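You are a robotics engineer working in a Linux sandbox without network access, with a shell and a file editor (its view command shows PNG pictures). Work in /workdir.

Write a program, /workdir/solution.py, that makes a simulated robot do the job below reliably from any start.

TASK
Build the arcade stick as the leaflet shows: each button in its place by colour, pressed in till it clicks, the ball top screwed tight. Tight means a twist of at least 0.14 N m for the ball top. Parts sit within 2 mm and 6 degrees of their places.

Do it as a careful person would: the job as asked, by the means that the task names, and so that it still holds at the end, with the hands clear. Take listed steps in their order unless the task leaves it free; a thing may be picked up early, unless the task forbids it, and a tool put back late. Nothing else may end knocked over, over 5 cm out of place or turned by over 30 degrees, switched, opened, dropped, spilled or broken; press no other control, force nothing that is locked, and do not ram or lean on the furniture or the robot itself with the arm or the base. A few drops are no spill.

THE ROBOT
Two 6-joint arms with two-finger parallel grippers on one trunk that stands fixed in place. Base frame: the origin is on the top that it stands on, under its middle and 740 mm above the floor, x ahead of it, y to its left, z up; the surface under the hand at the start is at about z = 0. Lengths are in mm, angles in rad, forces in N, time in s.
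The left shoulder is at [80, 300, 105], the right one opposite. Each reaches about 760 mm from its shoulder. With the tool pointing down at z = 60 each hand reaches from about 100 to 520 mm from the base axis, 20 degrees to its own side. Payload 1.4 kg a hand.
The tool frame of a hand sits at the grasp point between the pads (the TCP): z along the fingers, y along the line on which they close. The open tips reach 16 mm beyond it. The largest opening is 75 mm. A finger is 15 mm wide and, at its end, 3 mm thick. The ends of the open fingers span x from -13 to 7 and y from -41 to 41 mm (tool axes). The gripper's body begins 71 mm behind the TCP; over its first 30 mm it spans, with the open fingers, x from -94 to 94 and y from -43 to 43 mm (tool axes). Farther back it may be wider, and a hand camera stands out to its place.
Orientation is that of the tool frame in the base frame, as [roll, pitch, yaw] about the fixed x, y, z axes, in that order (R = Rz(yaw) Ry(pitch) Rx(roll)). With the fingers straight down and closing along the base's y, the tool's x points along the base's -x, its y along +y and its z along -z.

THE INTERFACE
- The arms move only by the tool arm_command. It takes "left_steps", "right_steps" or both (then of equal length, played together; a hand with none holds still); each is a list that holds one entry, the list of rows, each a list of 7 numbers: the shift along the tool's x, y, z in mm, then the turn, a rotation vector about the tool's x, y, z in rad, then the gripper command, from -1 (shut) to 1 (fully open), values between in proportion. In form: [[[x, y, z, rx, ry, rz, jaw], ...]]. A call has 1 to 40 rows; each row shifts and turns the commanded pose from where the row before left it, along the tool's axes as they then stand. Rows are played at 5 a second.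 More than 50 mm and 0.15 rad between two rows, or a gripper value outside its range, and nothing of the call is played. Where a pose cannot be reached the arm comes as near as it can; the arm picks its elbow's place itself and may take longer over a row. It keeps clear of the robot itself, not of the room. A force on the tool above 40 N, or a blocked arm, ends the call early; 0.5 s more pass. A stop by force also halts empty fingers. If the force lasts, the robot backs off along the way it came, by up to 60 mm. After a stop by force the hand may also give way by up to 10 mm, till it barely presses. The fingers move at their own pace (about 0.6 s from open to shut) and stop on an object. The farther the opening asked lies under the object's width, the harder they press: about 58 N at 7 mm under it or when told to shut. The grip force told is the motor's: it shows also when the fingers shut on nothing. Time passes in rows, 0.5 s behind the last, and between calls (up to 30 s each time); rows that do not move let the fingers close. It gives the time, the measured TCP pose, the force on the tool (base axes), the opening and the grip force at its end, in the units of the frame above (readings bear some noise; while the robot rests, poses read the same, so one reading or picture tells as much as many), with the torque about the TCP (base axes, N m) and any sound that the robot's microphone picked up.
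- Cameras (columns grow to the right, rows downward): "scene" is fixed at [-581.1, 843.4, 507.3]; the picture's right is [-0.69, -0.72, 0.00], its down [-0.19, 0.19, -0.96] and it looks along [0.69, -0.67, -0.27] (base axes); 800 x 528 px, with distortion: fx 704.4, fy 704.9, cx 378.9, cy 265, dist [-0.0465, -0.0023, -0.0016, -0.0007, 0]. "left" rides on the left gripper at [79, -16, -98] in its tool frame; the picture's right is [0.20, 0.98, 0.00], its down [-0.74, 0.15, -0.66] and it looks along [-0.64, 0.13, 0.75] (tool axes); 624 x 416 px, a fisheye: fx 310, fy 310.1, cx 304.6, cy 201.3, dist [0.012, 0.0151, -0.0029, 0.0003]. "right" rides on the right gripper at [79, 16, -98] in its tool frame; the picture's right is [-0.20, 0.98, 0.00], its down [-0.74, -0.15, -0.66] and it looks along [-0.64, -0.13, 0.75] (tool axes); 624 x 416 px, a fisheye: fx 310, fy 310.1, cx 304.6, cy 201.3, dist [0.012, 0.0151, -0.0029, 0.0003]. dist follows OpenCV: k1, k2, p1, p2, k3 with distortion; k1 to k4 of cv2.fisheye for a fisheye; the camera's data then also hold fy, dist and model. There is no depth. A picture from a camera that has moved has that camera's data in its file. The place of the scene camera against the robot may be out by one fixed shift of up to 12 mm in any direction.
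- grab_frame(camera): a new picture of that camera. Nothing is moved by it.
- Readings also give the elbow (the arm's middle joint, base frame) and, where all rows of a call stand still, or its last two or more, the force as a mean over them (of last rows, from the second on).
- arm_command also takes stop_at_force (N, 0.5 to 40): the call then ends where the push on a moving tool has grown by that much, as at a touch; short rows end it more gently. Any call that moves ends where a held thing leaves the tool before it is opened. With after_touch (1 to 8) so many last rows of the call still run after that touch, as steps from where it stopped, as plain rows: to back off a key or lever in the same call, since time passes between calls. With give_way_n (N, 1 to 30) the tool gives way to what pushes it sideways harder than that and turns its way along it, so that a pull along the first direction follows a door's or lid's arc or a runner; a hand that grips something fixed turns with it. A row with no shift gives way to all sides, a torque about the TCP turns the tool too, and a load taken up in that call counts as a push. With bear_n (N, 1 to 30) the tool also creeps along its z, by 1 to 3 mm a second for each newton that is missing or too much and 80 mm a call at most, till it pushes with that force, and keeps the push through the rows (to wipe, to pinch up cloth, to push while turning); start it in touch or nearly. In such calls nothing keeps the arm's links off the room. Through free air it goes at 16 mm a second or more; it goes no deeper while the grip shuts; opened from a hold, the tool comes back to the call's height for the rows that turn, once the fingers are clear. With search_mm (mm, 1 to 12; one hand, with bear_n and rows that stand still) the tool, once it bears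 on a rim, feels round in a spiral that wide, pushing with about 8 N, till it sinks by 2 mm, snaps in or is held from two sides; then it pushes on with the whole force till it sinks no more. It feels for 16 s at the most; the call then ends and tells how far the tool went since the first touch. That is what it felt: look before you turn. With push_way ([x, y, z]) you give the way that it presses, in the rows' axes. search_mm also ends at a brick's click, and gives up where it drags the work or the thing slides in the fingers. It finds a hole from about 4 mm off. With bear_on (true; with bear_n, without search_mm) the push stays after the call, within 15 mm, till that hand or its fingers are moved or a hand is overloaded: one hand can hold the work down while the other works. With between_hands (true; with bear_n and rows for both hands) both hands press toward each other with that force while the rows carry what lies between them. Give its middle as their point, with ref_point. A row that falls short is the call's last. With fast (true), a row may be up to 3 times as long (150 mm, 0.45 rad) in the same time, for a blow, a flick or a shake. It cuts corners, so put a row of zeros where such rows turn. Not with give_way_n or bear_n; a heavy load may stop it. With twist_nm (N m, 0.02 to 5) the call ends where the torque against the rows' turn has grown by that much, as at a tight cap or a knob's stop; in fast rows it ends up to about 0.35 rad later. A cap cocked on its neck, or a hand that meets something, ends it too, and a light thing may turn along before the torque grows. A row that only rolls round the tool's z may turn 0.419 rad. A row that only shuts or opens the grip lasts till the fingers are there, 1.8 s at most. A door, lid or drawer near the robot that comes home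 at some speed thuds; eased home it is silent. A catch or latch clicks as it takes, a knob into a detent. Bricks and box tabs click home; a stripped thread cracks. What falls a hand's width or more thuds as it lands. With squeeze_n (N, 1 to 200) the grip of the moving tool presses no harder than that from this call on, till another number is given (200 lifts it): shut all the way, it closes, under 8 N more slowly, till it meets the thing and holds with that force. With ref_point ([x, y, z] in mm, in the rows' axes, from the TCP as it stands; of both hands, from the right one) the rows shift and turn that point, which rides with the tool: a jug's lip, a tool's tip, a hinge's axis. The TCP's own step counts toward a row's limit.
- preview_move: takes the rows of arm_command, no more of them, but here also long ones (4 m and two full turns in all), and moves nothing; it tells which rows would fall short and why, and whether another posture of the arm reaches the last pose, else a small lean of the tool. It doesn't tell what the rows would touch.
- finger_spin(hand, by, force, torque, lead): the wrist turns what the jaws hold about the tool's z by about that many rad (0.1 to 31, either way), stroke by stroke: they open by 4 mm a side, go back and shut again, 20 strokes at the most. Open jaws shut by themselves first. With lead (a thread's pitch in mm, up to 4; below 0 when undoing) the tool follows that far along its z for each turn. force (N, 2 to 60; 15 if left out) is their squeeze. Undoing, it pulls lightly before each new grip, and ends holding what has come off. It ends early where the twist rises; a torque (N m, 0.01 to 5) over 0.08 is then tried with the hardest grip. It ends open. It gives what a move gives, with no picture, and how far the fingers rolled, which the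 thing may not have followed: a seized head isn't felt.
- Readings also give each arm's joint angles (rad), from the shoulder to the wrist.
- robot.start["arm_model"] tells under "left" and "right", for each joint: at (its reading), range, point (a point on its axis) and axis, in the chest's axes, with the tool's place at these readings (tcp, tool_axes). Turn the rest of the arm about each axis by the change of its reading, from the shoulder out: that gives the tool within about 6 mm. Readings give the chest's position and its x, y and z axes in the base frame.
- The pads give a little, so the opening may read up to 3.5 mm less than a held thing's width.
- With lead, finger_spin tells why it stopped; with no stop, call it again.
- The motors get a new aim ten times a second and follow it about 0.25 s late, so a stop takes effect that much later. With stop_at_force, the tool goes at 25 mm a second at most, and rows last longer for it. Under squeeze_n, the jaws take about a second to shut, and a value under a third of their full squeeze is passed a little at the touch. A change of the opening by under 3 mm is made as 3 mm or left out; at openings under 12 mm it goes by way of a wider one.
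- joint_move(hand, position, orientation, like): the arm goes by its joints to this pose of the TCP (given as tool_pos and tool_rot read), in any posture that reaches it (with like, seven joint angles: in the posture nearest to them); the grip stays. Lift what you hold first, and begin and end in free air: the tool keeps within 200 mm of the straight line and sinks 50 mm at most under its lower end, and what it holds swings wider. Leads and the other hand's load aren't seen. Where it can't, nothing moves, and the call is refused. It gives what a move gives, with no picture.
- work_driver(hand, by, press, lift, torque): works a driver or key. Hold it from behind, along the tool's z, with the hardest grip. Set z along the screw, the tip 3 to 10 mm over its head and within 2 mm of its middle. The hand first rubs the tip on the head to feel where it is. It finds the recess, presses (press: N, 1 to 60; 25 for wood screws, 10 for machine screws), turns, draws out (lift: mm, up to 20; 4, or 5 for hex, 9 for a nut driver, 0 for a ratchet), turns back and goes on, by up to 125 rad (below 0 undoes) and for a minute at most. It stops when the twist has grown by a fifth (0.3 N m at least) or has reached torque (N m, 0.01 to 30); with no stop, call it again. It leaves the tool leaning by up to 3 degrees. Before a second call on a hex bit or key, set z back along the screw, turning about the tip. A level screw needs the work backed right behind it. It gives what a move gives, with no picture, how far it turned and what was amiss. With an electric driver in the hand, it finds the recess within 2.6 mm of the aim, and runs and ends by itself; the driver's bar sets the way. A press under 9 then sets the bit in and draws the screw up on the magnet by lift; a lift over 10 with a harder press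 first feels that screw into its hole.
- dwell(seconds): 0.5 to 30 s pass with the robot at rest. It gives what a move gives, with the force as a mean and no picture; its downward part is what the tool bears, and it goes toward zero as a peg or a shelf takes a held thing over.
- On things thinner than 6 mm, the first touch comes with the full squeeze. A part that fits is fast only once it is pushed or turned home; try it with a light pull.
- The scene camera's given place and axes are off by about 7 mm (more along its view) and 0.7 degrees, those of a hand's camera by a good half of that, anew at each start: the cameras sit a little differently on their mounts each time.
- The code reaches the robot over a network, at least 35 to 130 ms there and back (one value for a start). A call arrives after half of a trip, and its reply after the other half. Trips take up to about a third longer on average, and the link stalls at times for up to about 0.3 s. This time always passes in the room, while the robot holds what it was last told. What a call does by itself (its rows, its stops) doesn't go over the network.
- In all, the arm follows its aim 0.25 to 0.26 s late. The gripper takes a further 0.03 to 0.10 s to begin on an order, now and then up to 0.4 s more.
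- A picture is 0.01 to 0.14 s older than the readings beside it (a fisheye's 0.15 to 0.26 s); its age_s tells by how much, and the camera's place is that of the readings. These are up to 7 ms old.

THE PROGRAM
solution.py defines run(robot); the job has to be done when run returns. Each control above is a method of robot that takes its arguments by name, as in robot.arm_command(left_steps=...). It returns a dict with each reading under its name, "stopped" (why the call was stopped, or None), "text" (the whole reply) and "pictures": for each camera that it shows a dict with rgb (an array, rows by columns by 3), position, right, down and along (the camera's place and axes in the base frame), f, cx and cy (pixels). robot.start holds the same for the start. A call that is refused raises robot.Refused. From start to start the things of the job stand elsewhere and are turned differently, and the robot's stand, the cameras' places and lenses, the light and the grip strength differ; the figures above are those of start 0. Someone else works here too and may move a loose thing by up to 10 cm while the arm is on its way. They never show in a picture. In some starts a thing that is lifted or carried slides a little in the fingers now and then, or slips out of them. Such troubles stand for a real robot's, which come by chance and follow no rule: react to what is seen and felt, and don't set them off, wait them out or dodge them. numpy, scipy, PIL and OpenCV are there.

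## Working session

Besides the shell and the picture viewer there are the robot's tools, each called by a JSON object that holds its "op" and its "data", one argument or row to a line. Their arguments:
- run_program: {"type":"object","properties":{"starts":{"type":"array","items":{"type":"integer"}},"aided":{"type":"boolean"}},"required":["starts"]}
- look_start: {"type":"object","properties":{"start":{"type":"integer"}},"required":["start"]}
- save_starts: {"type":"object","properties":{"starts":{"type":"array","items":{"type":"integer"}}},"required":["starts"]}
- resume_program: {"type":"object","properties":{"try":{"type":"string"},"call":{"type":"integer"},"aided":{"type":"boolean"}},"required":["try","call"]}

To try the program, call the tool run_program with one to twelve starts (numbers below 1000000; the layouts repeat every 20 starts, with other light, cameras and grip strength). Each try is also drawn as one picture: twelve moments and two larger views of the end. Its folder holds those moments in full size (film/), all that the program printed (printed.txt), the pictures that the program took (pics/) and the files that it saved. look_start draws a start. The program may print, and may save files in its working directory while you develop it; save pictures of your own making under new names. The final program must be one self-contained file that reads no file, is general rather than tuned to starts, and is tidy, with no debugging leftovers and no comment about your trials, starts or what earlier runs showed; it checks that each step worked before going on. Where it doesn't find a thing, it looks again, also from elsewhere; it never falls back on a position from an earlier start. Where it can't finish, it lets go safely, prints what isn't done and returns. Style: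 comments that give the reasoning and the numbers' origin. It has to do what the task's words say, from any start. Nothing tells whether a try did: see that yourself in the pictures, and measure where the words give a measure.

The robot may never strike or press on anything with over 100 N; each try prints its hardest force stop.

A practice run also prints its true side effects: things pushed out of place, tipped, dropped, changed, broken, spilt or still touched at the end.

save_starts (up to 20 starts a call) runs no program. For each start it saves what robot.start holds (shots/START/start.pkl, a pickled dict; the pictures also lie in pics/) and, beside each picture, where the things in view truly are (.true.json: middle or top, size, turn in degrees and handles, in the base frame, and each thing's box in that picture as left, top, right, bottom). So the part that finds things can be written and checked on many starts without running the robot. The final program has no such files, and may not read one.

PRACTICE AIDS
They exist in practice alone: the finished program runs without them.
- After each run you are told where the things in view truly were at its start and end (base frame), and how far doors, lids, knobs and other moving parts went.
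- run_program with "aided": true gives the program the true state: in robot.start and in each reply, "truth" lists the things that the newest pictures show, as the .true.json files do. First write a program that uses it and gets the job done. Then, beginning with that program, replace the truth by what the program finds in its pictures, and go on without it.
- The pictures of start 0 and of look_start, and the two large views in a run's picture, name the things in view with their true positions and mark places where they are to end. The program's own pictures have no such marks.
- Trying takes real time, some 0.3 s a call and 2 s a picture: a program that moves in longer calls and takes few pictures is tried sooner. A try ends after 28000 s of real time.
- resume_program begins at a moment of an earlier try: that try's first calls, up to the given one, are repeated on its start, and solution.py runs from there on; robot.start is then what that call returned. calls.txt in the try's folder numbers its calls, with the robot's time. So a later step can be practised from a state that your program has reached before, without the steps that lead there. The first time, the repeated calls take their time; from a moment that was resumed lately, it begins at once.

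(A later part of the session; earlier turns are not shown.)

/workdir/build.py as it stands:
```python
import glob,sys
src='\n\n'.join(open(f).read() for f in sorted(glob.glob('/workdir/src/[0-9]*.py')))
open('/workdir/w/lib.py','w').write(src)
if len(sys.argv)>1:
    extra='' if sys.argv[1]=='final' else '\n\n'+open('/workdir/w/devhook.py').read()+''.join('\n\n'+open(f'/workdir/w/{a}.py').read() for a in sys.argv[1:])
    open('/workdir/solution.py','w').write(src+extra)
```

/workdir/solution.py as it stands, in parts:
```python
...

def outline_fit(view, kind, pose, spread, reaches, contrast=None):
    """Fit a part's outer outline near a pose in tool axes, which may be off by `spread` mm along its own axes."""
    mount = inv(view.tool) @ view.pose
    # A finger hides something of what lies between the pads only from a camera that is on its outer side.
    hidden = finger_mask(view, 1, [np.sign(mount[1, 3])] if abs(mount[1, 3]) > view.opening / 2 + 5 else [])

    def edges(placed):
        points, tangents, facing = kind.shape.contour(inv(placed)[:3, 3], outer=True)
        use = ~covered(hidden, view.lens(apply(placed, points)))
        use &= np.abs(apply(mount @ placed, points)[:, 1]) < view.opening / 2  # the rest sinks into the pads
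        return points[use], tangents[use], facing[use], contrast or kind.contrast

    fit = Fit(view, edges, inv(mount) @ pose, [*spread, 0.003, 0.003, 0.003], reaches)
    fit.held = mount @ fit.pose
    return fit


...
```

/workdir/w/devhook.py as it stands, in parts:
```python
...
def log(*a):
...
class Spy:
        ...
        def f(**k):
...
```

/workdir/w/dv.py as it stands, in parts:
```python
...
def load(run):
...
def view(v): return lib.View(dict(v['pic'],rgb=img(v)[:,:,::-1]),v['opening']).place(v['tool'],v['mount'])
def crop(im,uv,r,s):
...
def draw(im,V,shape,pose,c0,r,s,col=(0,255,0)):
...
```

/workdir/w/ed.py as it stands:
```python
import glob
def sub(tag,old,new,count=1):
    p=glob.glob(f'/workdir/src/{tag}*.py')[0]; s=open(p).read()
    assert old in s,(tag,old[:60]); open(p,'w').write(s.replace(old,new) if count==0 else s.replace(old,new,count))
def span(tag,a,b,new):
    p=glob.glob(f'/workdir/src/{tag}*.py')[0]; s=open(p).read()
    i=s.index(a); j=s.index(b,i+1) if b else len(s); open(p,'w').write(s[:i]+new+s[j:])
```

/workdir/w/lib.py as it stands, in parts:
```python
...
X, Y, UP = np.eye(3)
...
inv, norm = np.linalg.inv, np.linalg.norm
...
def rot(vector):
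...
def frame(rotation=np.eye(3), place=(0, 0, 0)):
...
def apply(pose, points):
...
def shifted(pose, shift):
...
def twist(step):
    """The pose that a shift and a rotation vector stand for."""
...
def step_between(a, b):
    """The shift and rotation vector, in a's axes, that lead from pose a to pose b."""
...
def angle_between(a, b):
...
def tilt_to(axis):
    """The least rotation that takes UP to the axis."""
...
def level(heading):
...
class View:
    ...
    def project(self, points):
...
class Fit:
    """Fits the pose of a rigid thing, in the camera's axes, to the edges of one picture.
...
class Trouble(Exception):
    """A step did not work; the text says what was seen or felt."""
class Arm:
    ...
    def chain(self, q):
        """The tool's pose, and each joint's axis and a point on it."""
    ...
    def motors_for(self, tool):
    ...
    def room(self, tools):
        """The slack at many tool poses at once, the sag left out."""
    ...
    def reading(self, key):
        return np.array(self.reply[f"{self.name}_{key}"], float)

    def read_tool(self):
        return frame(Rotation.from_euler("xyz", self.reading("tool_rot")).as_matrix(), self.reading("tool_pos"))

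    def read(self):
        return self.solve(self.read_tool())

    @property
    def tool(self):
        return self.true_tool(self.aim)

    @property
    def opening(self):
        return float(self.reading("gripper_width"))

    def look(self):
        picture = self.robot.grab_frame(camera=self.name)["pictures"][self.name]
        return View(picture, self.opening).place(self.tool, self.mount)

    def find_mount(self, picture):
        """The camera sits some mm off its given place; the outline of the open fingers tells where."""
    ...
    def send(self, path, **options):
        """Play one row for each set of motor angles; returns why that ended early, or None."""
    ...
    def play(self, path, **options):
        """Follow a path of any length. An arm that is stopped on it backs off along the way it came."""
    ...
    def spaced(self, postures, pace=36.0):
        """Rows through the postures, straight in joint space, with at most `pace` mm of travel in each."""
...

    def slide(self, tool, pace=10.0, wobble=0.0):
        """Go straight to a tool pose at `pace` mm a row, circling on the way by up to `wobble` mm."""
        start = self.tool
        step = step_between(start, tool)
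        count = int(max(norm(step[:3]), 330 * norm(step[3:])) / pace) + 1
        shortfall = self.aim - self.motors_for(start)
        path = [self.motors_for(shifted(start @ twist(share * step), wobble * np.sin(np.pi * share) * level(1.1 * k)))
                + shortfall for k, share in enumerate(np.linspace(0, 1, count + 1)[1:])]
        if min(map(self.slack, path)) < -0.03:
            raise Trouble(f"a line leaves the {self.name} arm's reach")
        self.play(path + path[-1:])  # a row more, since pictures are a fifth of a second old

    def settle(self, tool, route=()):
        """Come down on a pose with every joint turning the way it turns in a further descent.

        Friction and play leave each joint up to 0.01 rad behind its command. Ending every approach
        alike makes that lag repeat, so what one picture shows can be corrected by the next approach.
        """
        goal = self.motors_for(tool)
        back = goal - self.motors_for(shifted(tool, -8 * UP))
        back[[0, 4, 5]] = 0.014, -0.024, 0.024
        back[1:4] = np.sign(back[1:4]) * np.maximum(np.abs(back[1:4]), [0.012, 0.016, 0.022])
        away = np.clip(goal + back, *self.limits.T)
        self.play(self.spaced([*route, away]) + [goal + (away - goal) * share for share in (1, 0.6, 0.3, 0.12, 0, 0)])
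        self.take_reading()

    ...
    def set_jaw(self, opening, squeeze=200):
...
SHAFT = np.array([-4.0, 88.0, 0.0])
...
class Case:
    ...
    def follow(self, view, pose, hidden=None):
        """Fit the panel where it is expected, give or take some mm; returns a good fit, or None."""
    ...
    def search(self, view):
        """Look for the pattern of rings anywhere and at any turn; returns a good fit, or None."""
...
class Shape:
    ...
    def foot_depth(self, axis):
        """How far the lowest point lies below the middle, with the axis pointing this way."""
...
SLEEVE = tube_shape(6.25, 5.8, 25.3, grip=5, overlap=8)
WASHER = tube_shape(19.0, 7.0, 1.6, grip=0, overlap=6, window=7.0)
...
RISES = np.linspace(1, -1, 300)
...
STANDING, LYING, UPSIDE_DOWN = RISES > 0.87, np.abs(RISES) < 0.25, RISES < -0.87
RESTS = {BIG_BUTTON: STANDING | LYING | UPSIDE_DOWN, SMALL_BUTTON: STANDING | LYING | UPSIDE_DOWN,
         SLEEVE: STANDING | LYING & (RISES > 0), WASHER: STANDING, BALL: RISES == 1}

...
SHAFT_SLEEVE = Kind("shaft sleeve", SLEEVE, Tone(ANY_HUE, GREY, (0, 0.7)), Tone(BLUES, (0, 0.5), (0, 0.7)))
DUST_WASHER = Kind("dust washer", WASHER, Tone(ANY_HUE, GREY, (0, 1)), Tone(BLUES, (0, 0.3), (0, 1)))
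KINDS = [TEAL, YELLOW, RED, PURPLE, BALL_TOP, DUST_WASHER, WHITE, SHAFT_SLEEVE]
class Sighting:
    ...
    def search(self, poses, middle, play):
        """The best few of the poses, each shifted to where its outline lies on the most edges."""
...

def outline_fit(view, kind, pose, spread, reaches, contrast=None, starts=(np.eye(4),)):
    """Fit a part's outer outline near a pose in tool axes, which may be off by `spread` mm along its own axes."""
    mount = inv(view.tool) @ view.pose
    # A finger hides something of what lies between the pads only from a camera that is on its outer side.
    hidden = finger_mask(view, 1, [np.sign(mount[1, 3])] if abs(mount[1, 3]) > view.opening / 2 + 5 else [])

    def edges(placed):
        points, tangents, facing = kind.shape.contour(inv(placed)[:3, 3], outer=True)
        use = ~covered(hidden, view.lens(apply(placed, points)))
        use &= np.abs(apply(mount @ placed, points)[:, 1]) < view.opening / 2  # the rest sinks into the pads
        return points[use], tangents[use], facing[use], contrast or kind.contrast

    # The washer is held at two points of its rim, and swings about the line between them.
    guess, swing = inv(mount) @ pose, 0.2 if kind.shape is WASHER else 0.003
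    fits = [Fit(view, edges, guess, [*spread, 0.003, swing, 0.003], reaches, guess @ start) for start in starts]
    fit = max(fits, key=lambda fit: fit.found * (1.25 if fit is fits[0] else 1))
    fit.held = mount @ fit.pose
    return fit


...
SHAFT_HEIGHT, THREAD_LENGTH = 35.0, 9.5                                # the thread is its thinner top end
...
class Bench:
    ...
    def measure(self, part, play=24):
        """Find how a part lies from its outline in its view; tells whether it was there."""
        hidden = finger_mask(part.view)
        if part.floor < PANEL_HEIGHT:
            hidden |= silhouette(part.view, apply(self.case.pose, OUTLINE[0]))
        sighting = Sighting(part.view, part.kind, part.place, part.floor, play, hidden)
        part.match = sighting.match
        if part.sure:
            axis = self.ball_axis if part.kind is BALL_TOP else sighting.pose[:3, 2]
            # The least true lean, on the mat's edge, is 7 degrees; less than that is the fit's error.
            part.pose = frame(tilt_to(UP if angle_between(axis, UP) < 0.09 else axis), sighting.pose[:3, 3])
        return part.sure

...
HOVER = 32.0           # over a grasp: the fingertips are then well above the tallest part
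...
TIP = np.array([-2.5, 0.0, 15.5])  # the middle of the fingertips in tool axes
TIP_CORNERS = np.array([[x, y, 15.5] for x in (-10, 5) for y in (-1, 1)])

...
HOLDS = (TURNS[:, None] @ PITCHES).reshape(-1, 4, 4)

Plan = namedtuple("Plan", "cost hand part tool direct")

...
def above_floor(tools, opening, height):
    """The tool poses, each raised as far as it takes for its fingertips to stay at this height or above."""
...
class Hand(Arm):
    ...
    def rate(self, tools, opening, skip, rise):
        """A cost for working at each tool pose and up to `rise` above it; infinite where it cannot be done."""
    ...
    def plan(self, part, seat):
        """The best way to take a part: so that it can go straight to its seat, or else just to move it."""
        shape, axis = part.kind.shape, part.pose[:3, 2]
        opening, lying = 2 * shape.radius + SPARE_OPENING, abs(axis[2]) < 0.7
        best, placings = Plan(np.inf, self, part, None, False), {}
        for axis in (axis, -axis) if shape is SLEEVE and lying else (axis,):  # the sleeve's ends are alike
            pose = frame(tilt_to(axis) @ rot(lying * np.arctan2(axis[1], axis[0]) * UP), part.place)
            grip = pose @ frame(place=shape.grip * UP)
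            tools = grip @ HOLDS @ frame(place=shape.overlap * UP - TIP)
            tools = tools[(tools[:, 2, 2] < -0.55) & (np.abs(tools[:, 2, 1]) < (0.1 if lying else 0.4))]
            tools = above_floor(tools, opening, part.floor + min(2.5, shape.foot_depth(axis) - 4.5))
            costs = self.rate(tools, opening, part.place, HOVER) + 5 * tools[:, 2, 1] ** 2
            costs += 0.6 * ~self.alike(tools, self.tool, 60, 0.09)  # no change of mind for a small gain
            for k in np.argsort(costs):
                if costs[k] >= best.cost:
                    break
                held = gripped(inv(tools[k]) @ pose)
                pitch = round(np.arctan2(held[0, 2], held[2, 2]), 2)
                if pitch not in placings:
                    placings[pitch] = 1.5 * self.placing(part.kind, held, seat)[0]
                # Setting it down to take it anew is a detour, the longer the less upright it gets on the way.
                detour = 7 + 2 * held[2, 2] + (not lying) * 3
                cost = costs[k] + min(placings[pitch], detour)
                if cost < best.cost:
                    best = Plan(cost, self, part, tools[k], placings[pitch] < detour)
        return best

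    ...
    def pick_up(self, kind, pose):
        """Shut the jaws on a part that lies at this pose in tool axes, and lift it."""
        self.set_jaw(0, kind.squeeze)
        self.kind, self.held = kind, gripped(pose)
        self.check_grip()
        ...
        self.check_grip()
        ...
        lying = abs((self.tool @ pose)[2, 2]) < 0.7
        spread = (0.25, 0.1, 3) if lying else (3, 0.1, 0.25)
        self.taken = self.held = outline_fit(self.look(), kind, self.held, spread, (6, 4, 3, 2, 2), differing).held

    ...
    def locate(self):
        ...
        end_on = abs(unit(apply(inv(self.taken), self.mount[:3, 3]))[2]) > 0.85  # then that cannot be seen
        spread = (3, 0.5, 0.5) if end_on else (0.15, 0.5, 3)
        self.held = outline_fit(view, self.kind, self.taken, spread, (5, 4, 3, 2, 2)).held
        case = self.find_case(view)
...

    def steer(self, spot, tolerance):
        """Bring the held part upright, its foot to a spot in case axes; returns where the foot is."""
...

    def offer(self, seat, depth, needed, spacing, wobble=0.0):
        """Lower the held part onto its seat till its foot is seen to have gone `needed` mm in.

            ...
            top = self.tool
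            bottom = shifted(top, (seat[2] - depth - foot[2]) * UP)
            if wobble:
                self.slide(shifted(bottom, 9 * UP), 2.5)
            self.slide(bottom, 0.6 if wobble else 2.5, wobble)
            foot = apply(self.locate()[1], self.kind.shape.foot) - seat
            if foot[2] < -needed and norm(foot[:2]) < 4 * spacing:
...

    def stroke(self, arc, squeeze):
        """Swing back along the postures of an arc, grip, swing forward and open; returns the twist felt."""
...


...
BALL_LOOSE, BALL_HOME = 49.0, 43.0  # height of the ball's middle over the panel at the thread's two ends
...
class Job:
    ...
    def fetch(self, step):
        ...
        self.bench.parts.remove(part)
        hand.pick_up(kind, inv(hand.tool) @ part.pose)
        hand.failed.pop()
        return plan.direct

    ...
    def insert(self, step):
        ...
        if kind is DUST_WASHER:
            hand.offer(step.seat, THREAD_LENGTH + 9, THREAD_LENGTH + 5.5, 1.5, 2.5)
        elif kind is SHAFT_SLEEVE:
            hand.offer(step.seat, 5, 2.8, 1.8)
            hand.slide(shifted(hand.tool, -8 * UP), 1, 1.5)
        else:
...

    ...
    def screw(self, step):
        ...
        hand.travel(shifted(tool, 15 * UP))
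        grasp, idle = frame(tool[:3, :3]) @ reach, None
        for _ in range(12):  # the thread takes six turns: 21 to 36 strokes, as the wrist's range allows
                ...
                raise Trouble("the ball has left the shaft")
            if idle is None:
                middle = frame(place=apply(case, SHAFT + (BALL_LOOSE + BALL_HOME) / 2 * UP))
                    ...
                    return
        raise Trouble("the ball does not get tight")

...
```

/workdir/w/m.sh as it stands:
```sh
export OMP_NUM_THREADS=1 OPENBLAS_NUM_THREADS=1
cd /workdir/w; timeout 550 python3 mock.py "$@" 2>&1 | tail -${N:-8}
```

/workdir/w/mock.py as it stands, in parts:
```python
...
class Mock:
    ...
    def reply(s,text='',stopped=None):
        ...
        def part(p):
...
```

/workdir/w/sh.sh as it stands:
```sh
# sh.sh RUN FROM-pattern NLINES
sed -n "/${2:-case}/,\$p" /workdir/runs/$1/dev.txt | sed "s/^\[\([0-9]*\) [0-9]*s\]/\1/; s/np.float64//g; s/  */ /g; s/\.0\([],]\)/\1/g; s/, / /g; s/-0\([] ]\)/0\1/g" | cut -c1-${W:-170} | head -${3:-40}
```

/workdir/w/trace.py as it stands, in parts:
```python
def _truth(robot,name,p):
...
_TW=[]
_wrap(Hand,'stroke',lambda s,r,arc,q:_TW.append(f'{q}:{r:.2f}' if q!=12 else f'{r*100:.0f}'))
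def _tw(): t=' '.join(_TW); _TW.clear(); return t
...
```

```bash
cd /workdir && cat w/mock.py | head -150; cat w/dv.py
```

```text
"""crude offline stand-in: python3 mock.py START [option ...]"""
import sys,os,types,time,numpy as np,cv2,cam
cv2.setNumThreads(1)
import lib as L
from lib import frame,rot,apply,inv,norm,unit,UP,X,Y,level,circle,tilt_to
COL={'teal':(25,130,135),'yellow':(215,175,35),'red':(190,45,40),'purple':(110,65,150),'white':(215,215,210),'sleeve':(28,28,28),'washer':(48,46,48),'ball':(215,110,35)}
SH={'white':L.SMALL_BUTTON,'sleeve':L.SLEEVE,'washer':L.WASHER,'ball':L.BALL}
def texture():
    s=8; t=np.full((190*s,290*s,3),68,np.uint8); P=lambda p:(int(((p[1]+145)*s-.5)*16),int(((p[0]+95)*s-.5)*16))
    def disc(p,r,c): cv2.circle(t,P(p),int(r*s*16),c,-1,cv2.LINE_AA,4)
    for h,r in zip(L.HOLES,L.HOLE_RADII): disc(h,r+3.2,(200,)*3); disc(h,r,(8,)*3)
    disc(L.SHAFT,27.3,(200,)*3); disc(L.SHAFT,25,(100,100,110))
    for a,b in zip(L.WHITE_STRIPE,L.WHITE_STRIPE[1:]): cv2.line(t,P(a),P(b),(200,)*3,25,cv2.LINE_AA,4)
    return (cv2.GaussianBlur((t/255).astype(np.float32)**2.2,(0,0),2.5)**(1/2.2)*255).astype(np.uint8)
class Refused(Exception): pass
class Mock:
    Refused=Refused
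    def __init__(s,n,opts):
        s.rng=r=np.random.default_rng(n); s.s0=cam.start(n%20); T=cam.truth(n%20); s.tex=texture(); s.t=0; s.opts=opts; s.k=0
        g=lambda w:[np.array(t['centre'],float) for t in T if w in t['name']]
        s.case=g('case')[0]; s.case[2]=56; s.leaf=(g('leaflet')+[s.case+[275,0,0]])[0]*[1,1,0]-[96,0,0]; s.parts=[]
        for t in T:
            for c in COL:
                if c in t['name'].split(): s.parts.append(types.SimpleNamespace(c=c,name=t['name'],shape=SH.get(c,L.BIG_BUTTON),pose=frame(rot(np.radians(t['tilt'])*level(np.radians(t['yaw']))),t['centre']),at=None,done=0))
        for c,k in dict(teal=2,yellow=2,red=2,purple=2,white=2,sleeve=1,washer=1,ball=1).items():
            if sum(p.c==c for p in s.parts)<k:
                off={'sleeve':[-154,170,-50],'washer':[-105,220,-44]}.get(c,[-100,-270,-36]); print('missing',c)
                s.parts.append(types.SimpleNamespace(c=c,name={'sleeve':'shaft sleeve','washer':'dust washer'}.get(c,c+' button'),shape=SH.get(c,L.BIG_BUTTON),pose=frame(rot(1.57*Y*(c=='sleeve')),s.case+off),at=None,done=0))
        for p in s.parts:
            if 'lying' in opts and p.c not in('washer','ball'): p.pose[:3,:3]=rot(r.choice([1.57,1.57,3.14])*level(r.uniform(0,7))); s.rest(p)
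        s.arms={}
        for h in('left','right'):
            a=L.Arm(types.SimpleNamespace(start=s.s0),h); a.find_mount(s.s0['pictures'][h])
            a.errors=r.normal(size=18)*np.r_[.008,.01,.02,.04,.04,.04,0,.0003,.001,.002,.005,0,7,3,2,.004,.008,0]; a.cmd=a.read_tool(); a.q=a.read(); a.w=75.; a.load=None; a.F=0; a.M=0; a.sq=200; s.arms[h]=a
        s.start=dict(s.s0,truth=s.truth())
        v=L.View(s.s0['pictures']['left'],75); s.rays={h:L.View(s.s0['pictures'][h],75).rays(np.stack(np.meshgrid(np.arange(624),np.arange(416)),-1)).astype(np.float32) for h in s.arms}
    def truth(s): return [dict(name=p.name,centre=p.pose[:3,3].round(1).tolist(),tilt=round(np.degrees(L.angle_between(p.pose[:3,2],UP)))) for p in s.parts]+[dict(name='case',centre=list(s.case),yaw=-90),dict(name='leaflet',centre=list(s.leaf+[96,0,0]))]
    def floor(s,p): d=np.abs(p-s.case)[:2]; return 56 if np.all(d<[95,145]) else 4 if np.all(d<[140,320]) else 0
    def rest(s,p):
        z=p.pose[:3,2]
        if p.c!='ball': z=UP*np.sign(z[2]) if abs(z[2])>.8 or p.c=='washer' else unit(z*[1,1,0])
        p.pose=frame(tilt_to(z),np.r_[p.pose[:2,3],s.floor(p.pose[:3,3])+p.shape.foot_depth(z)])
    def reply(s,text='',stopped=None):
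        r=dict(stopped=stopped,text='time\n'+text if text else 'time',time=round(s.t,1),truth=s.truth())
        for h,a in s.arms.items():
            T=a.chain(a.q)[0]; r.update({h+'_tool_pos':T[:3,3].round(1).tolist(),h+'_tool_rot':L.Rotation.from_matrix(T[:3,:3]).as_euler('xyz').round(3).tolist(),h+'_gripper_width':round(a.w,1),h+'_wrist_force':[0,0,round(a.F,1)],h+'_moment':[0,0,a.M],h+'_grasp_force':0})
        return r
    def arm_command(s,left_steps=None,right_steps=None,squeeze_n=None):
        a=s.arms['left' if left_steps else 'right']; rows=np.array((left_steps or right_steps)[0]); text=''; s.t+=.2*len(rows)+.6; a.sq=squeeze_n or a.sq
        assert 1<=len(rows)<=40 and np.isfinite(rows).all()
        if norm(rows[:,:3],axis=1).max()>50 or norm(rows[:,3:6],axis=1).max()>.15: print('!!ROW TOO LONG'); raise Refused('row too long')
        noise=s.rng.normal(size=6)*[.0008,.0005,.0005,.001,.001,.001]
        for row in rows:
            T0=a.true_tool(a.q); a.cmd=a.cmd@L.twist(row); q=a.solve(a.cmd)
            if a.slack(q)<-.03: text='out of reach'; a.cmd=a.chain(a.q)[0]; break
            T=a.true_tool(q+noise); w=(row[6]+1)*37.5; up=0; p=a.load; tip=apply(T,[-2.5,0,15.5]); a.M=0
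            if p and p.at is None:
                f=apply(T@a.held,p.shape.foot*np.sign((T@a.held)[2,2]))-s.case; ok=abs((T@a.held)[2,2])>.98
                if norm((f-L.SHAFT)[:2])<8 and f[2]>8: up=(35-(2.5 if p.c=="ball" else 25)*(ok and (norm((f-L.SHAFT)[:2])<(1.3 if p.c=='ball' else 2.2) or a.inside)))-f[2]; a.inside=f[2]+max(up,0)<34
                elif np.all(np.abs(f[:2])<[95,145]): up=-f[2]-24*(ok and (norm((f-L.HOLES)[:,:2],axis=1).min()<1.7 or a.inside)); a.inside=f[2]+max(up,0)<-1
                if 'slip' in s.opts and f[2]>30 and s.rng.random()<.02:
                    p.pose=frame(rot(s.rng.normal(size=3)*2),p.pose[:3,3]); s.rest(p); a.load=None; a.w=0; a.cmd=a.chain(a.q)[0]; return s.reply(stopped='the held thing left the tool')
            for b in s.parts:
                if a.w<3 and isinstance(b.at,int) and norm((tip-b.pose[:3,3])[:2])<10:
                    up=65-tip[2]
                    if up>7 and not b.done: b.done=1; text='heard: snap'
            a.F=max(up,0)*1.6; a.q=a.motors_for(L.shifted(T,max(up,0)*UP)); T=a.true_tool(a.q)
            if p and p.at is None: p.pose=T@a.held
            if p and p.at=='shaft':
                p.pose[2,3]=max(99,p.pose[2,3]+(T[:3,:3]@T0[:3,:3].T)[1,0]/6.28); a.M=.05+(p.pose[2,3]==99)*a.sq*.016; p.done=p.done or a.M>.3
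            if p and w>a.w+1:
                a.load=None; f=p.pose[:3,3]-s.case
                if p.at is None and a.inside:
                    if 'button' in p.name: p.at=int(norm((f-L.HOLES)[:,:2],axis=1).argmin()); p.pose=frame(place=s.case+L.HOLES[p.at]-7.5*UP)
                    else: p.at='shaft'; p.pose=frame(place=s.case+L.SHAFT+{'ball':49,'sleeve':13,'washer':1.2}[p.c]*UP); p.done=p.c!='ball'
                elif p.at is None: s.rest(p)
            if not a.load:
                for b in s.parts:
                    g=apply(inv(T)@b.pose,b.shape.grip*UP*(b.c!='sleeve'))
                    if w<2*b.shape.radius<a.w and abs(g[0]+2.5)<12 and abs(g[1])<a.w/2-b.shape.radius+1 and -10<g[2]<18:
                        a.load=b; a.held=L.gripped(inv(T)@b.pose) if b.c!='ball' else frame((inv(T)@b.pose)[:3,:3],g*[1,0,1]); a.inside=False
                a.w=2*a.load.shape.radius-.4 if a.load else w
        return s.reply(text)
    def grab_frame(s,camera):
        a=s.arms[camera]; pic=dict(s.s0['pictures'][camera]); v=L.View(pic,a.w).place(a.true_tool(a.q),a.mount); e=v.pose[:3,3]
        R=s.rays[camera]@v.pose[:3,:3].T.astype(np.float32); dz=np.minimum(R[...,2:],-1e-3); at=lambda z:(e-s.case).astype(np.float32)+R*np.float32(z-e[2])/dz
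        im=np.empty((416,624,3),np.uint8); im[:]=(85,135,100); g=at(0); im[(g[...,0]+s.case[0]>730)|(np.abs(g[...,1]-50)>650)]=(170,168,160); im[norm(g[...,:2]-[-15,476],axis=-1)<90]=COL['yellow']
        im[np.all(np.abs(at(4)[...,:2])<[140,320],-1)]=(35,110,175)
        def poly(P,c,hull=False):
            if not hull: P=np.vstack([np.linspace(p,q,12) for p,q in zip(P,np.roll(P,-1,0))])
            if (apply(inv(v.pose),P)[:,2]<0).all(): return
            px=(v.project(P)*16).astype(np.int32); cv2.fillPoly(im,[cv2.convexHull(px) if hull else px],tuple(map(float,c)),cv2.LINE_8,4)
        poly(s.leaf+np.array([[0,-210,0],[0,210,0],[96,210,265],[96,-210,265]]),(200,192,175))
        def box():
            C=np.array([[1,1,0],[1,-1,0],[-1,-1,0],[-1,1,0]])*[95,145,0]+s.case
            for p,q in zip(C,np.roll(C,-1,0)): poly(np.array([p,q,q-52*UP,p-52*UP]),(75,90,105))
            g=at(56); m=np.all(np.abs(g[...,:2])<[95,145],-1); im[m]=cv2.remap(s.tex,(g[...,1]+145)*8-.5,(g[...,0]+95)*8-.5,cv2.INTER_LINEAR,borderMode=1)[m]
        def part(p):
            d=norm(p.pose[:3,3]-e); G=p.shape.rings(48); G=G*(1-.45*d/310/np.array([p.shape.radius]*2+[p.shape.height/2])); G=apply(p.pose,G)
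            if isinstance(p.at,int): G[...,2]=np.maximum(G[...,2],56)
            for k in sorted(range(len(G)-1),key=lambda k:-norm(G[k:k+2].mean((0,1))-e)): poly(G[k:k+2].reshape(-1,3),np.array(COL[p.c])*(1 if p.c=='ball' else [.8,.8,.8,.9,1,.85,.7,1,1][k]),True)
            if p.c=='washer': poly(apply(p.pose,7*circle(30)+.8*UP),(35,110,175) if p.pose[2,3]<40 else (75,75,75),True)
        P=sorted(s.parts,key=lambda p:-norm(p.pose[:3,3]-e))
        [part(p) for p in P if p.pose[2,3]<45]; box(); [part(p) for p in P if p.pose[2,3]>=45]
        im[L.finger_mask(v,0)>0]=45
        im=cv2.GaussianBlur((im/255).astype(np.float32)**2.2,(0,0),.7)**(1/2.2)*255; pic['rgb']=np.clip(im+s.rng.normal(size=(416,624,1))*2,0,255).astype(np.uint8)
        s.k+=1; cv2.imwrite(f'pics/{s.k:03d}_{camera}.png',pic['rgb'][...,::-1])
        return dict(s.reply(),pictures={camera:pic})
if __name__=='__main__':
    n=int(sys.argv[1]); d=f'/workdir/runs/m{n}'; os.system(f'rm -rf {d}; mkdir -p {d}/pics'); os.chdir(d); m=Mock(n,sys.argv[2:]); G={}
    exec(compile(open('/workdir/solution.py').read(),'/workdir/solution.py','exec'),G); t=time.time(); G['run'](m)
    print('MOCK',n,'undone',[(p.c,p.at) for p in m.parts if not p.done],f'sim {m.t:.0f}s pics {m.k} cpu {time.time()-t:.0f}s')
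import pickle,cv2,numpy as np,glob
from mont import mont
import lib
np.set_printoptions(precision=2,suppress=True,linewidth=200)
def load(run):
    D=pickle.load(open(f'/workdir/runs/{run}/dev.pkl','rb'))
    fs=sorted([f for f in glob.glob(f'/workdir/runs/{run}/pics/*.png') if 'scene' not in f],key=lambda f:int(f.split('/')[-1].split('_')[0]))
    for v,f in zip(D['views'],fs[len(fs)-len(D['views']):]): v['file']=f; v['run']=run
    D['by']={v['n']:v for v in D['views']}
    return D
def img(v): return cv2.imread(v['file'])
def view(v): return lib.View(dict(v['pic'],rgb=img(v)[:,:,::-1]),v['opening']).place(v['tool'],v['mount'])
def crop(im,uv,r,s):
    c=cv2.getRectSubPix(im,(2*r,2*r),(float(round(uv[0]))-.5,float(round(uv[1]))-.5)); return cv2.resize(c,None,fx=s,fy=s,interpolation=cv2.INTER_CUBIC)
def draw(im,V,shape,pose,c0,r,s,col=(0,255,0)):
    pts=shape.contour(lib.inv(pose)[:3,3])[0]; uv=V.lens(lib.apply(pose,pts))
    for q in (uv-np.round(c0)+r+.5)*s-.5: cv2.circle(im,(int(round(q[0])),int(round(q[1]))),1 if s>2 else 0,col,-1)
```

```bash
cd /workdir && W=150 sh w/sh.sh 012_start8 "=====" 45; W=150 sh w/sh.sh 012_start14 "=====" 22
```

```text
59 ===== shaft sleeve None t 105.4
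60 travel L [199 209 51] pitch 0.45 roll 0.00 j6 0.5 slack 0.49
62 meas shaft v62 d155 True 1.62 [207 217 7] tilt 90/90 err [-0.2 1.3 0.7]
62 travel L [196 217 50] pitch 0.46 roll 0.00 j6 0.5 slack 0.47
64 meas shaft v64 d156 True 1.70 [207 217 6] tilt 90/90 err [0.2 1 0.5]
64 travel L [198 217 50] pitch 0.27 roll 0.00 j6 0.4 slack 0.56
66 meas dust v66 d217 True 1.48 [260 303 13] tilt 0/0 err [1.2 1.6 0.6]
66 meas shaft v66 d160 True 1.82 [207 217 6] tilt 90/90 err [0.4 1 0.1]
68 meas shaft v68 d138 True 1.30 [206 216 7] tilt 91/90 err [-0.3 0.7 0.5]
71 grip 11.5 moved [0 0 -0.6] 0.96 [-5.8 0 13.6] [0.97 0 -0.26] F [-1.2 0.2 -1]
71 insert
71 travel L [355 180 124] pitch -1.31 roll 0.00 j6 1.8 slack 0.23
73 loc 0.59 foot [-1.6 1 11.6] slid [0 0.1 0.4] tilt 0/1 err [-0.8 -0.2 -0.8] Fz 0.5
75 loc 0.52 foot [-0.2 -0.8 4.4] slid [0 -0.1 0] tilt 0/1 err [-0.9 0.4 -1] Fz 0.2
77 loc 0.52 foot [0.2 0.1 5.2] slid [0 -0.2 -0.4] tilt 0/1 err [-0.8 0.3 -1.1] Fz 0.7
79 loc 0.42 foot [-0.3 1.1 -6.2] slid [0 0.1 -1.8] tilt 1/1 err [-0.7 0 -2.5] Fz 1.4
82 travel L [352 174 129] pitch 0.30 roll 0.00 j6 -0.2 slack 0.43
84 in_place True [-4. 88. 13.]
84 ===== dust washer None t 154.7
84 travel L [257 299 55] pitch 0.20 roll 0.00 j6 0.9 slack 0.49
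86 meas dust v86 d158 True 1.80 [258 304 12] tilt 0/0 err [1.8 1.6 0.1]
88 meas dust v88 d135 True 1.59 [258 303 12] tilt 0/0 err [1.7 1.2 0.2]
91 grip 35.8 moved [2.4 0 0] 0.59 [-4.6 0 12.4] [-0.2 0 -0.98] F [1.1 -0.1 0.2]
91 insert
91 travel L [352 172 114] pitch 0.20 roll -0.00 j6 -0.2 slack 0.37
93 loc 0.49 foot [-0.2 0.5 9.5] slid [0 -0.1 -0.2] tilt 0/4 err [3.4 0.2 -3.7] Fz 0.4
95 loc 0.43 foot [-0.2 0.3 3.9] slid [0 -0.1 -0.2] tilt 0/4 err [3.4 0 -3.3] Fz -0.7
98 loc 0.29 foot [2 0.6 -18.4] slid [0 0 -2.8] tilt 1/17 err [2.5 -0.3 -6.6] Fz 4.6
100 travel L [351 173 127] pitch 0.30 roll 0.00 j6 -0.2 slack 0.43
102 in_place False [-4. 88. 23.]
102 recover
111 meas white v111 d335 True 1.39 [384 335 23] tilt 20/0 err [-0.2 -0.1 3.1]
115 travel L [352 172 130] pitch 0.30 roll 0.00 j6 -0.2 slack 0.42
117 in_place False [-4. 88. 23.]
117 SEARCH
166 meas white v166 d301 True 1.99 [385 334 22] tilt 20/0 err [0.7 1 2]
193 TROUBLE in fetch none is to be seen where a hand can take it
193 recover
205 SEARCH
280 TROUBLE in fetch none is to be seen where a hand can take it
280 recover
292 SEARCH
367 TROUBLE in fetch none is to be seen where a hand can take it
367 recover
379 SEARCH
59 ===== shaft sleeve None t 104.0
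60 travel L [145 229 53] pitch -0.37 roll 0.00 j6 0.3 slack 0.30
62 meas shaft v62 d170 True 1.70 [139 233 7] tilt 87/90 err [-1.1 0.6 1.5]
64 meas shaft v64 d141 True 1.70 [141 230 6] tilt 88/90 err [1.5 -1.7 0.2]
65 > arm_command {'squeeze_n': 20} [134.2 237.2 29.6] F [1.1 -0.2 -0.3] M [0.02 0.05 -0.03] w 0.0 40.4 ['stopped in row 1 (left hand): the held thing 
66 TROUBLE in pick_up the left arm stopped: stopped in row 1 (left hand): the held thing left the tool; the commanded pose is now the measured one
66 recover
69 meas shaft v69 d392 True 1.58 [141 233 8] tilt 84/90 err [0.4 1.7 1.7]
79 TROUBLE in fetch none is to be seen where a hand can take it
79 recover
91 TROUBLE in fetch none is to be seen where a hand can take it
91 recover
103 TROUBLE in fetch none is to be seen where a hand can take it
103 recover
115 TROUBLE in fetch none is to be seen where a hand can take it
115 recover
127 TROUBLE in fetch none is to be seen where a hand can take it
127 recover
139 TROUBLE in fetch none is to be seen where a hand can take it
139 recover
151 TROUBLE in fetch none is to be seen where a hand can take it
151 recover
```

```bash
cd /workdir/w && cat > e1.py <<'EOF'
from ed import *
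# sway instead of circling
span('30','    def slide(','    def settle(','''    def slide(self, tool, pace=10.0, sway=0.0):
        """Go straight to a tool pose at `pace` mm a row, swaying on the way by up to `sway` mm.

        The sway runs mostly along the pads, the way in which the hand's camera judges places worst.
        """
        start = self.tool
        step = step_between(start, tool)
        count = int(max(norm(step[:3]), 330 * norm(step[3:])) / pace) + 1
        shortfall = self.aim - self.motors_for(start)
        oval = sway * np.c_[np.cross(start[:3, 1], UP), 0.35 * start[:3, 1], UP]
        path = [self.motors_for(shifted(start @ twist(share * step), np.sin(np.pi * share) * oval @ level(0.75 * k)))
                + shortfall for k, share in enumerate(np.linspace(0, 1, count + 1)[1:])]
        if min(map(self.slack, path)) < -0.03:
            raise Trouble(f"a line leaves the {self.name} arm's reach")
        self.play(path + path[-1:])  # a row more, since pictures are a fifth of a second old

''')
sub('30','''    def look(self):''','''    @property
    def push(self):
        """The upward force on the tool, give or take 2 N of the joints' friction."""
        return self.reading("wrist_force")[2]

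    def look(self):''')
sub('50','''    guess, swing = inv(mount) @ pose, 0.2 if kind.shape is WASHER else 0.003
    fits = [Fit(view, edges, guess, [*spread, 0.003, swing, 0.003], reaches, guess @ start) for start in starts]
    fit = max(fits, key=lambda fit: fit.found * (1.25 if fit is fits[0] else 1))
''','''    swing = (0.03, 0.2, 0.003) if kind.shape is WASHER else (0.003,) * 3
    fit = Fit(view, edges, inv(mount) @ pose, [*spread, *swing], reaches)
''')
sub('50',', contrast=None, starts=(np.eye(4),)):',', contrast=None):')
sub('50','SLEEVE: STANDING | LYING & (RISES > 0)','SLEEVE: (RISES == 1) | LYING & (RISES > 0)')
sub('60','''            # The least true lean, on the mat's edge, is 7 degrees; less than that is the fit's error.
            part.pose = frame(tilt_to(UP if angle_between(axis, UP) < 0.09 else axis), sighting.pose[:3, 3])''',
'''            # The least true lean, on the mat's edge, is 7 degrees, and the sleeve would topple there.
            upright = angle_between(axis, UP) < (0.5 if part.kind is SHAFT_SLEEVE else 0.09)
            part.pose = frame(tilt_to(UP if upright else axis), sighting.pose[:3, 3])''')
sub('70','TIP_CORNERS = np.array([[x, y, 15.5] for x in (-10, 5) for y in (-1, 1)])',
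 'TIP_CORNERS = np.array([[x, y, z] for x, z in ((-10, 13.3), (5.1, 16.3)) for y in (-1, 1)])')
sub('70','"cost hand part tool direct"','"cost hand part axis tool direct"')
span('70','        best, placings = Plan(','            costs += 0.6','''        # For a thin part the tips feel for the floor, whose height the arm knows to 2 mm only.
        lowest = part.floor + np.clip(shape.foot_depth(axis) - 7.5, -2.5, 2.5)
        best, placings = Plan(np.inf, self, part, axis, None, False), {}
        for axis in (axis, -axis) if shape is SLEEVE and lying else (axis,):  # the sleeve's ends are alike
            pose = frame(tilt_to(axis) @ rot(lying * np.arctan2(axis[1], axis[0]) * UP), part.place)
            # The jaws square a lying part that they meet a little askew.
            grips = [frame(rot(skew * UP) @ pose[:3, :3], apply(pose, shape.grip * UP))
                     for skew in ((0, 0.25, -0.25) if lying else (0,))]
            tools = np.vstack([grip @ HOLDS @ frame(place=shape.overlap * UP - TIP) for grip in grips])
            tools = tools[(tools[:, 2, 2] < -0.55) & (np.abs(tools[:, 2, 1]) < (0.1 if lying else 0.4))]
            tools = above_floor(tools, opening, lowest)
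            costs = self.rate(tools, opening, part.place, HOVER)
            costs += 5 * tools[:, 2, 1] ** 2 + 40 * (tools[:, :3, 1] @ axis) ** 2
''')
sub('70','Plan(cost, self, part, tools[k],','Plan(cost, self, part, axis, tools[k],')
sub('70','''        spread = (0.25, 0.1, 3) if lying else (3, 0.1, 0.25)
''','''        spread = (0.25, 0.1, 3) if lying else (3, 0.1, 3 if kind is DUST_WASHER else 0.25)
''')
sub('70','''        spread = (3, 0.5, 0.5) if end_on else (0.15, 0.5, 3)
''','''        spread = (3, 0.3, 3) if self.kind is DUST_WASHER else (3, 0.5, 0.5) if end_on else (0.15, 0.5, 3)
''')
sub('70','def offer(self, seat, depth, needed, spacing, wobble=0.0):','def offer(self, seat, depth, needed, spacing):')
sub('70','''            bottom = shifted(top, (seat[2] - depth - foot[2]) * UP)
            if wobble:
                self.slide(shifted(bottom, 9 * UP), 2.5)
            self.slide(bottom, 0.6 if wobble else 2.5, wobble)
''','''            self.slide(shifted(top, (seat[2] - depth - foot[2]) * UP), 2.5)
''')
span('70','    def stroke(',None,'''    def work_over(self, seat, ledge):
        """Lower the held washer over the shaft's end, and sway it past the sleeve's top at the height `ledge`.

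        Its hole is only 1.5 mm wider than the sleeve. Where it lands on the rim it tips, and on the way
        back its low side meets the sleeve's wall, which centres it.
        """
        for sway in (5, 7, 7):
            foot = self.steer(seat + 5 * UP, 0.6)
            top, idle = self.tool, self.push
            rim = shifted(top, (ledge - foot[2]) * UP)
            self.slide(shifted(rim, 3 * UP), 2.5)
            self.slide(shifted(rim, -8 * UP), 0.3, sway)
            if self.push - idle < 5:
                self.slide(shifted(rim, -12 * UP), 2.5)
            if self.push - idle < 5:
                return
            self.slide(top)
        raise Trouble("it does not pass the sleeve")

    def stroke(self, arc, squeeze, twist_nm):
        """Swing back along the postures of an arc, grip, swing forward and open; tells whether the twist rose."""
        here, wide = np.argmin(norm(arc - self.aim, axis=1)), self.jaw
        self.play(self.spaced(arc[here::-1], 45))
        self.set_jaw(0, squeeze)
        reason = self.send(arc, twist_nm=twist_nm)
        self.felt = self.reading("moment")[2]
        self.set_jaw(wide)
        return reason
''')
sub('80','''        hand.pick_up(kind, inv(hand.tool) @ part.pose)
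''','''        flipped = kind is SHAFT_SLEEVE and part.pose[:3, 2] @ plan.axis < 0
        hand.pick_up(kind, inv(hand.tool) @ part.pose @ frame(rot(flipped * np.pi * X)))
''')
sub('80','hand.offer(step.seat, THREAD_LENGTH + 9, THREAD_LENGTH + 5.5, 1.5, 2.5)','hand.work_over(step.seat, SLEEVE.height)')
sub('80','hand.slide(shifted(hand.tool, -8 * UP), 1, 1.5)','hand.slide(shifted(hand.tool, -8 * UP), 0.6, 2.5)')
span('80','            if idle is None:','        raise Trouble("the ball does not get tight")','''            if arc is None:
                middle = frame(place=apply(case, SHAFT + (BALL_LOOSE + BALL_HOME) / 2 * UP))
                arc = [middle @ frame(rot(turn * UP)) @ grasp for turn in np.linspace(0.9, -0.9, 16)]
                arc = [hand.motors_for(tool) for tool in arc if hand.room(tool) > 0.02]
                hand.settle(middle @ grasp)
            for _ in range(6):
                if hand.stroke(arc, 35, 0.2) and hand.stroke(arc, 35, 0.25) and hand.stroke(arc, 35, 0.25):
                    return
''')
sub('80','grasp, idle = frame','grasp, arc = frame')
EOF
python3 e1.py && python3 - <<'EOF'
p='/workdir/w/trace.py'; s=open(p).read()
s=s.replace("""lambda s,r,arc,q:_TW.append(f'{q}:{r:.2f}' if q!=12 else f'{r*100:.0f}'))""","""lambda s,r,*a:_TW.append(f'{s.felt*100:.0f}'+'!'*bool(r)))""")
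s=s.replace("_TW=[]\n","_TW=[]\n_wrap(Hand,'slide',lambda s,r,*a:'work_over' in [f.name for f in _tb.extract_stack()] and log('  wo',round(s.push,1),*(lambda t,T:(t,T and T['tilt']))(*_truth(s.robot,'washer',SHAFT))))\n")
open(p,'w').write(s)
p='/workdir/w/mock.py'; s=open(p).read()
s=s.replace("right_steps=None,squeeze_n=None):","right_steps=None,squeeze_n=None,twist_nm=None):")
s=s.replace("p.done=p.done or a.M>.3\n","p.done=p.done or a.M>.3\n                if twist_nm and a.M>twist_nm: a.cmd=a.chain(a.q)[0]; return s.reply(stopped='the twist has grown')\n")
open(p,'w').write(s)
EOF
cd /workdir && python3 build.py trace shaft && sh w/m.sh 14 && W=140 sh w/sh.sh m14 "=====" 50
```

```text
dust washer: none is to be seen where a hand can take it
dust washer: none is to be seen where a hand can take it
dust washer: none is to be seen where a hand can take it
dust washer: none is to be seen where a hand can take it
dust washer: none is to be seen where a hand can take it
dust washer: none is to be seen where a hand can take it
Stopped: too many tries. Not done: dust washer, ball top.
MOCK 14 undone [('teal', None), ('yellow', None), ('red', None), ('purple', None), ('red', None), ('purple', None), ('yellow', None), ('teal', None), ('white', None), ('white', None), ('ball', None)] sim 1098s pics 406 cpu 66s
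59 ===== shaft sleeve None t 91.6
59 SEARCH
87 meas dust v87 d326 True 1.59 [190 202 13] tilt 2/0 err [-0.4 0.5 0.6]
87 meas shaft v87 d349 True 1.58 [139 231 7] tilt 86/90 err [-0.6 1.1 1]
93 meas white v93 d297 True 1.99 [340 302 21] tilt 6/0 err [-0.2 -1 0.7]
97 travel L [133 231 47] pitch -0.19 roll 0.00 j6 0.5 slack 0.24
99 meas shaft v99 d168 True 1.78 [138 231 6] tilt 91/90 err [-0.5 -0.5 -0.1]
101 meas shaft v101 d138 True 1.83 [138 231 6] tilt 90/90 err [-0.7 -0.5 -0.4]
104 grip 12.1 moved [-0.1 0 -0.5] 0.94 [-7.7 0 7] [0.98 0 0.22] F [0 0 0]
104 NOT DIRECT
104 set_down
104 travel L [420 366 50] pitch -0.39 roll 0.00 j6 1.1 slack 0.18
109 meas white v109 d183 True 1.98 [341 299 20] tilt 1/0 err [-2.3 0.2 -0.3]
109 meas shaft v109 d171 True 1.80 [420 370 6] tilt 89/90 err [-2.2 -0.5 0.3]
109 travel L [420 358 47] pitch 0.55 roll 0.00 j6 1.5 slack 0.36
111 meas white v111 d136 True 1.89 [339 301 19] tilt 7/0 err [-0.1 1.6 -0.8]
111 meas shaft v111 d157 True 1.79 [420 371 6] tilt 90/90 err [-1.1 0 0.2]
113 meas shaft v113 d142 False 0.17 [420 371 6] tilt 79/90 err [-1.1 0 0.2]
116 grip 12.1 moved [-0.1 0 0.2] 0.74 [-4.5 0 13.4] [0.84 0 -0.54] F [0 0 0]
116 insert
116 travel L [293 80 126] pitch -1.00 roll 0.00 j6 1.5 slack 0.50
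118 loc 0.71 foot [1 -0.1 11.4] slid [0 0 -0.1] tilt 0/180 err [0.1 0.1 0.1] Fz 0.0
120 loc 0.71 foot [-0.4 -0.3 5.4] slid [0 0 -0.1] tilt 0/180 err [0.1 0 0.1] Fz 0.0
122 loc 0.71 foot [0 0.3 -5.1] slid [-0.1 0 -0.1] tilt 0/180 err [0 0.1 0.1] Fz 0.0
125 travel L [286 74 130] pitch 0.30 roll 0.00 j6 -0.1 slack 0.37
127 in_place True [-4. 88. 13.]
127 ===== dust washer None t 193.0
127 travel L [185 202 57] pitch 0.20 roll 0.00 j6 0.6 slack 0.42
129 meas dust v129 d164 True 1.55 [189 202 11] tilt 0/0 err [0.1 -0.7 -0.8]
131 meas dust v131 d141 True 1.53 [189 202 11] tilt 0/0 err [-0.2 -1.1 -0.5]
134 grip 37.6 moved [0.8 0.1 -0.4] 0.71 [-1.9 0.1 15.1] [-0.2 0 -0.98] F [0 0 0]
134 insert
134 travel L [287 74 117] pitch 0.20 roll -0.00 j6 -0.1 slack 0.31
136 loc 0.64 foot [0.5 1.1 9.7] slid [0.8 0.2 -0.7] tilt 1/0 err [1.2 0.2 -1.2] Fz 0.0
138 loc 0.67 foot [-0.3 -0.3 5.5] slid [0.6 0.2 -0.5] tilt 0/0 err [0.9 0.2 -0.9] Fz 0.0
139 wo 0.0 [-5.2 88.3 30.2] 0
140 wo 0.0 [-5.2 88.6 19. ] 0
141 wo 0.0 [-5.5 88.4 15.1] 0
143 travel L [286 75 130] pitch 0.30 roll 0.00 j6 -0.1 slack 0.37
145 in_place False [-4. 88. 1.2]
145 recover
158 travel L [286 75 130] pitch 0.30 roll 0.00 j6 -0.1 slack 0.37
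160 in_place False [-4. 88. 1.2]
160 SEARCH
236 TROUBLE in fetch none is to be seen where a hand can take it
236 recover
248 SEARCH
323 TROUBLE in fetch none is to be seen where a hand can take it
323 recover
335 SEARCH
```

```bash
cd /workdir/w && cat > ip.py <<'EOF'
import sys; from dv import *; from lib import *
ims=[]
for run in sys.argv[1:]:
    D=load(run); c=Case()
    for v in D['views']:
        if 'in_place' in v['where'] and v['tag'][0] in('dust washer','shaft sleeve') and len([1 for i in ims if i[0]==(run,v['tag'])])<1:
            V=view(v); f=c.follow(V,D['case']) or c.search(V); kind=[k for k in KINDS if k.name==v['tag'][0]][0]
            pose=inv(V.tool)@f.case@frame(place=SHAFT+0.4*UP-kind.shape.foot)
            g=outline_fit(V,kind,pose,[0.5]*3,(3,2,2)); print(run,v['n'],kind.name,round(g.share,2),g.found,step_between(pose,g.held))
            c0=V.project(apply(f.case,SHAFT+10*UP)); im=crop(img(v),c0,55,3); draw(im,V,kind.shape,g.pose,c0,55,3); ims.append(((run,v['tag']),im))
ims=[i[1] for i in ims]
while len(ims)%4: ims.append(0*ims[0])
cv2.imwrite('o.png',np.vstack([np.hstack(ims[i:i+4]) for i in range(0,len(ims),4)]))
EOF
python3 ip.py m14 012_start13 012_start6 012_start8
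```

```text
m14 127 shaft sleeve 0.9 64 [-0.06 -0.09 -0.01  0.   -0.   -0.  ]
m14 145 dust washer 0.48 83 [-0.03 -0.07 -0.04  0.    0.02 -0.  ]
012_start13 84 shaft sleeve 0.83 60 [ 0.09  0.01 -0.04  0.   -0.    0.  ]
012_start13 102 dust washer 0.42 73 [-0.08  0.33 -0.02 -0.    0.   -0.  ]
012_start6 80 shaft sleeve 0.79 56 [-0.09 -0.05 -0.14 -0.   -0.    0.  ]
012_start6 98 dust washer 0.42 74 [ 0.02  0.35  0.03 -0.    0.01 -0.  ]
012_start8 84 shaft sleeve 0.85 60 [ 0.05  0.33 -0.15  0.   -0.    0.  ]
012_start8 102 dust washer 0.11 19 [-0.28  0.18 -0.26  0.01  0.    0.  ]
```

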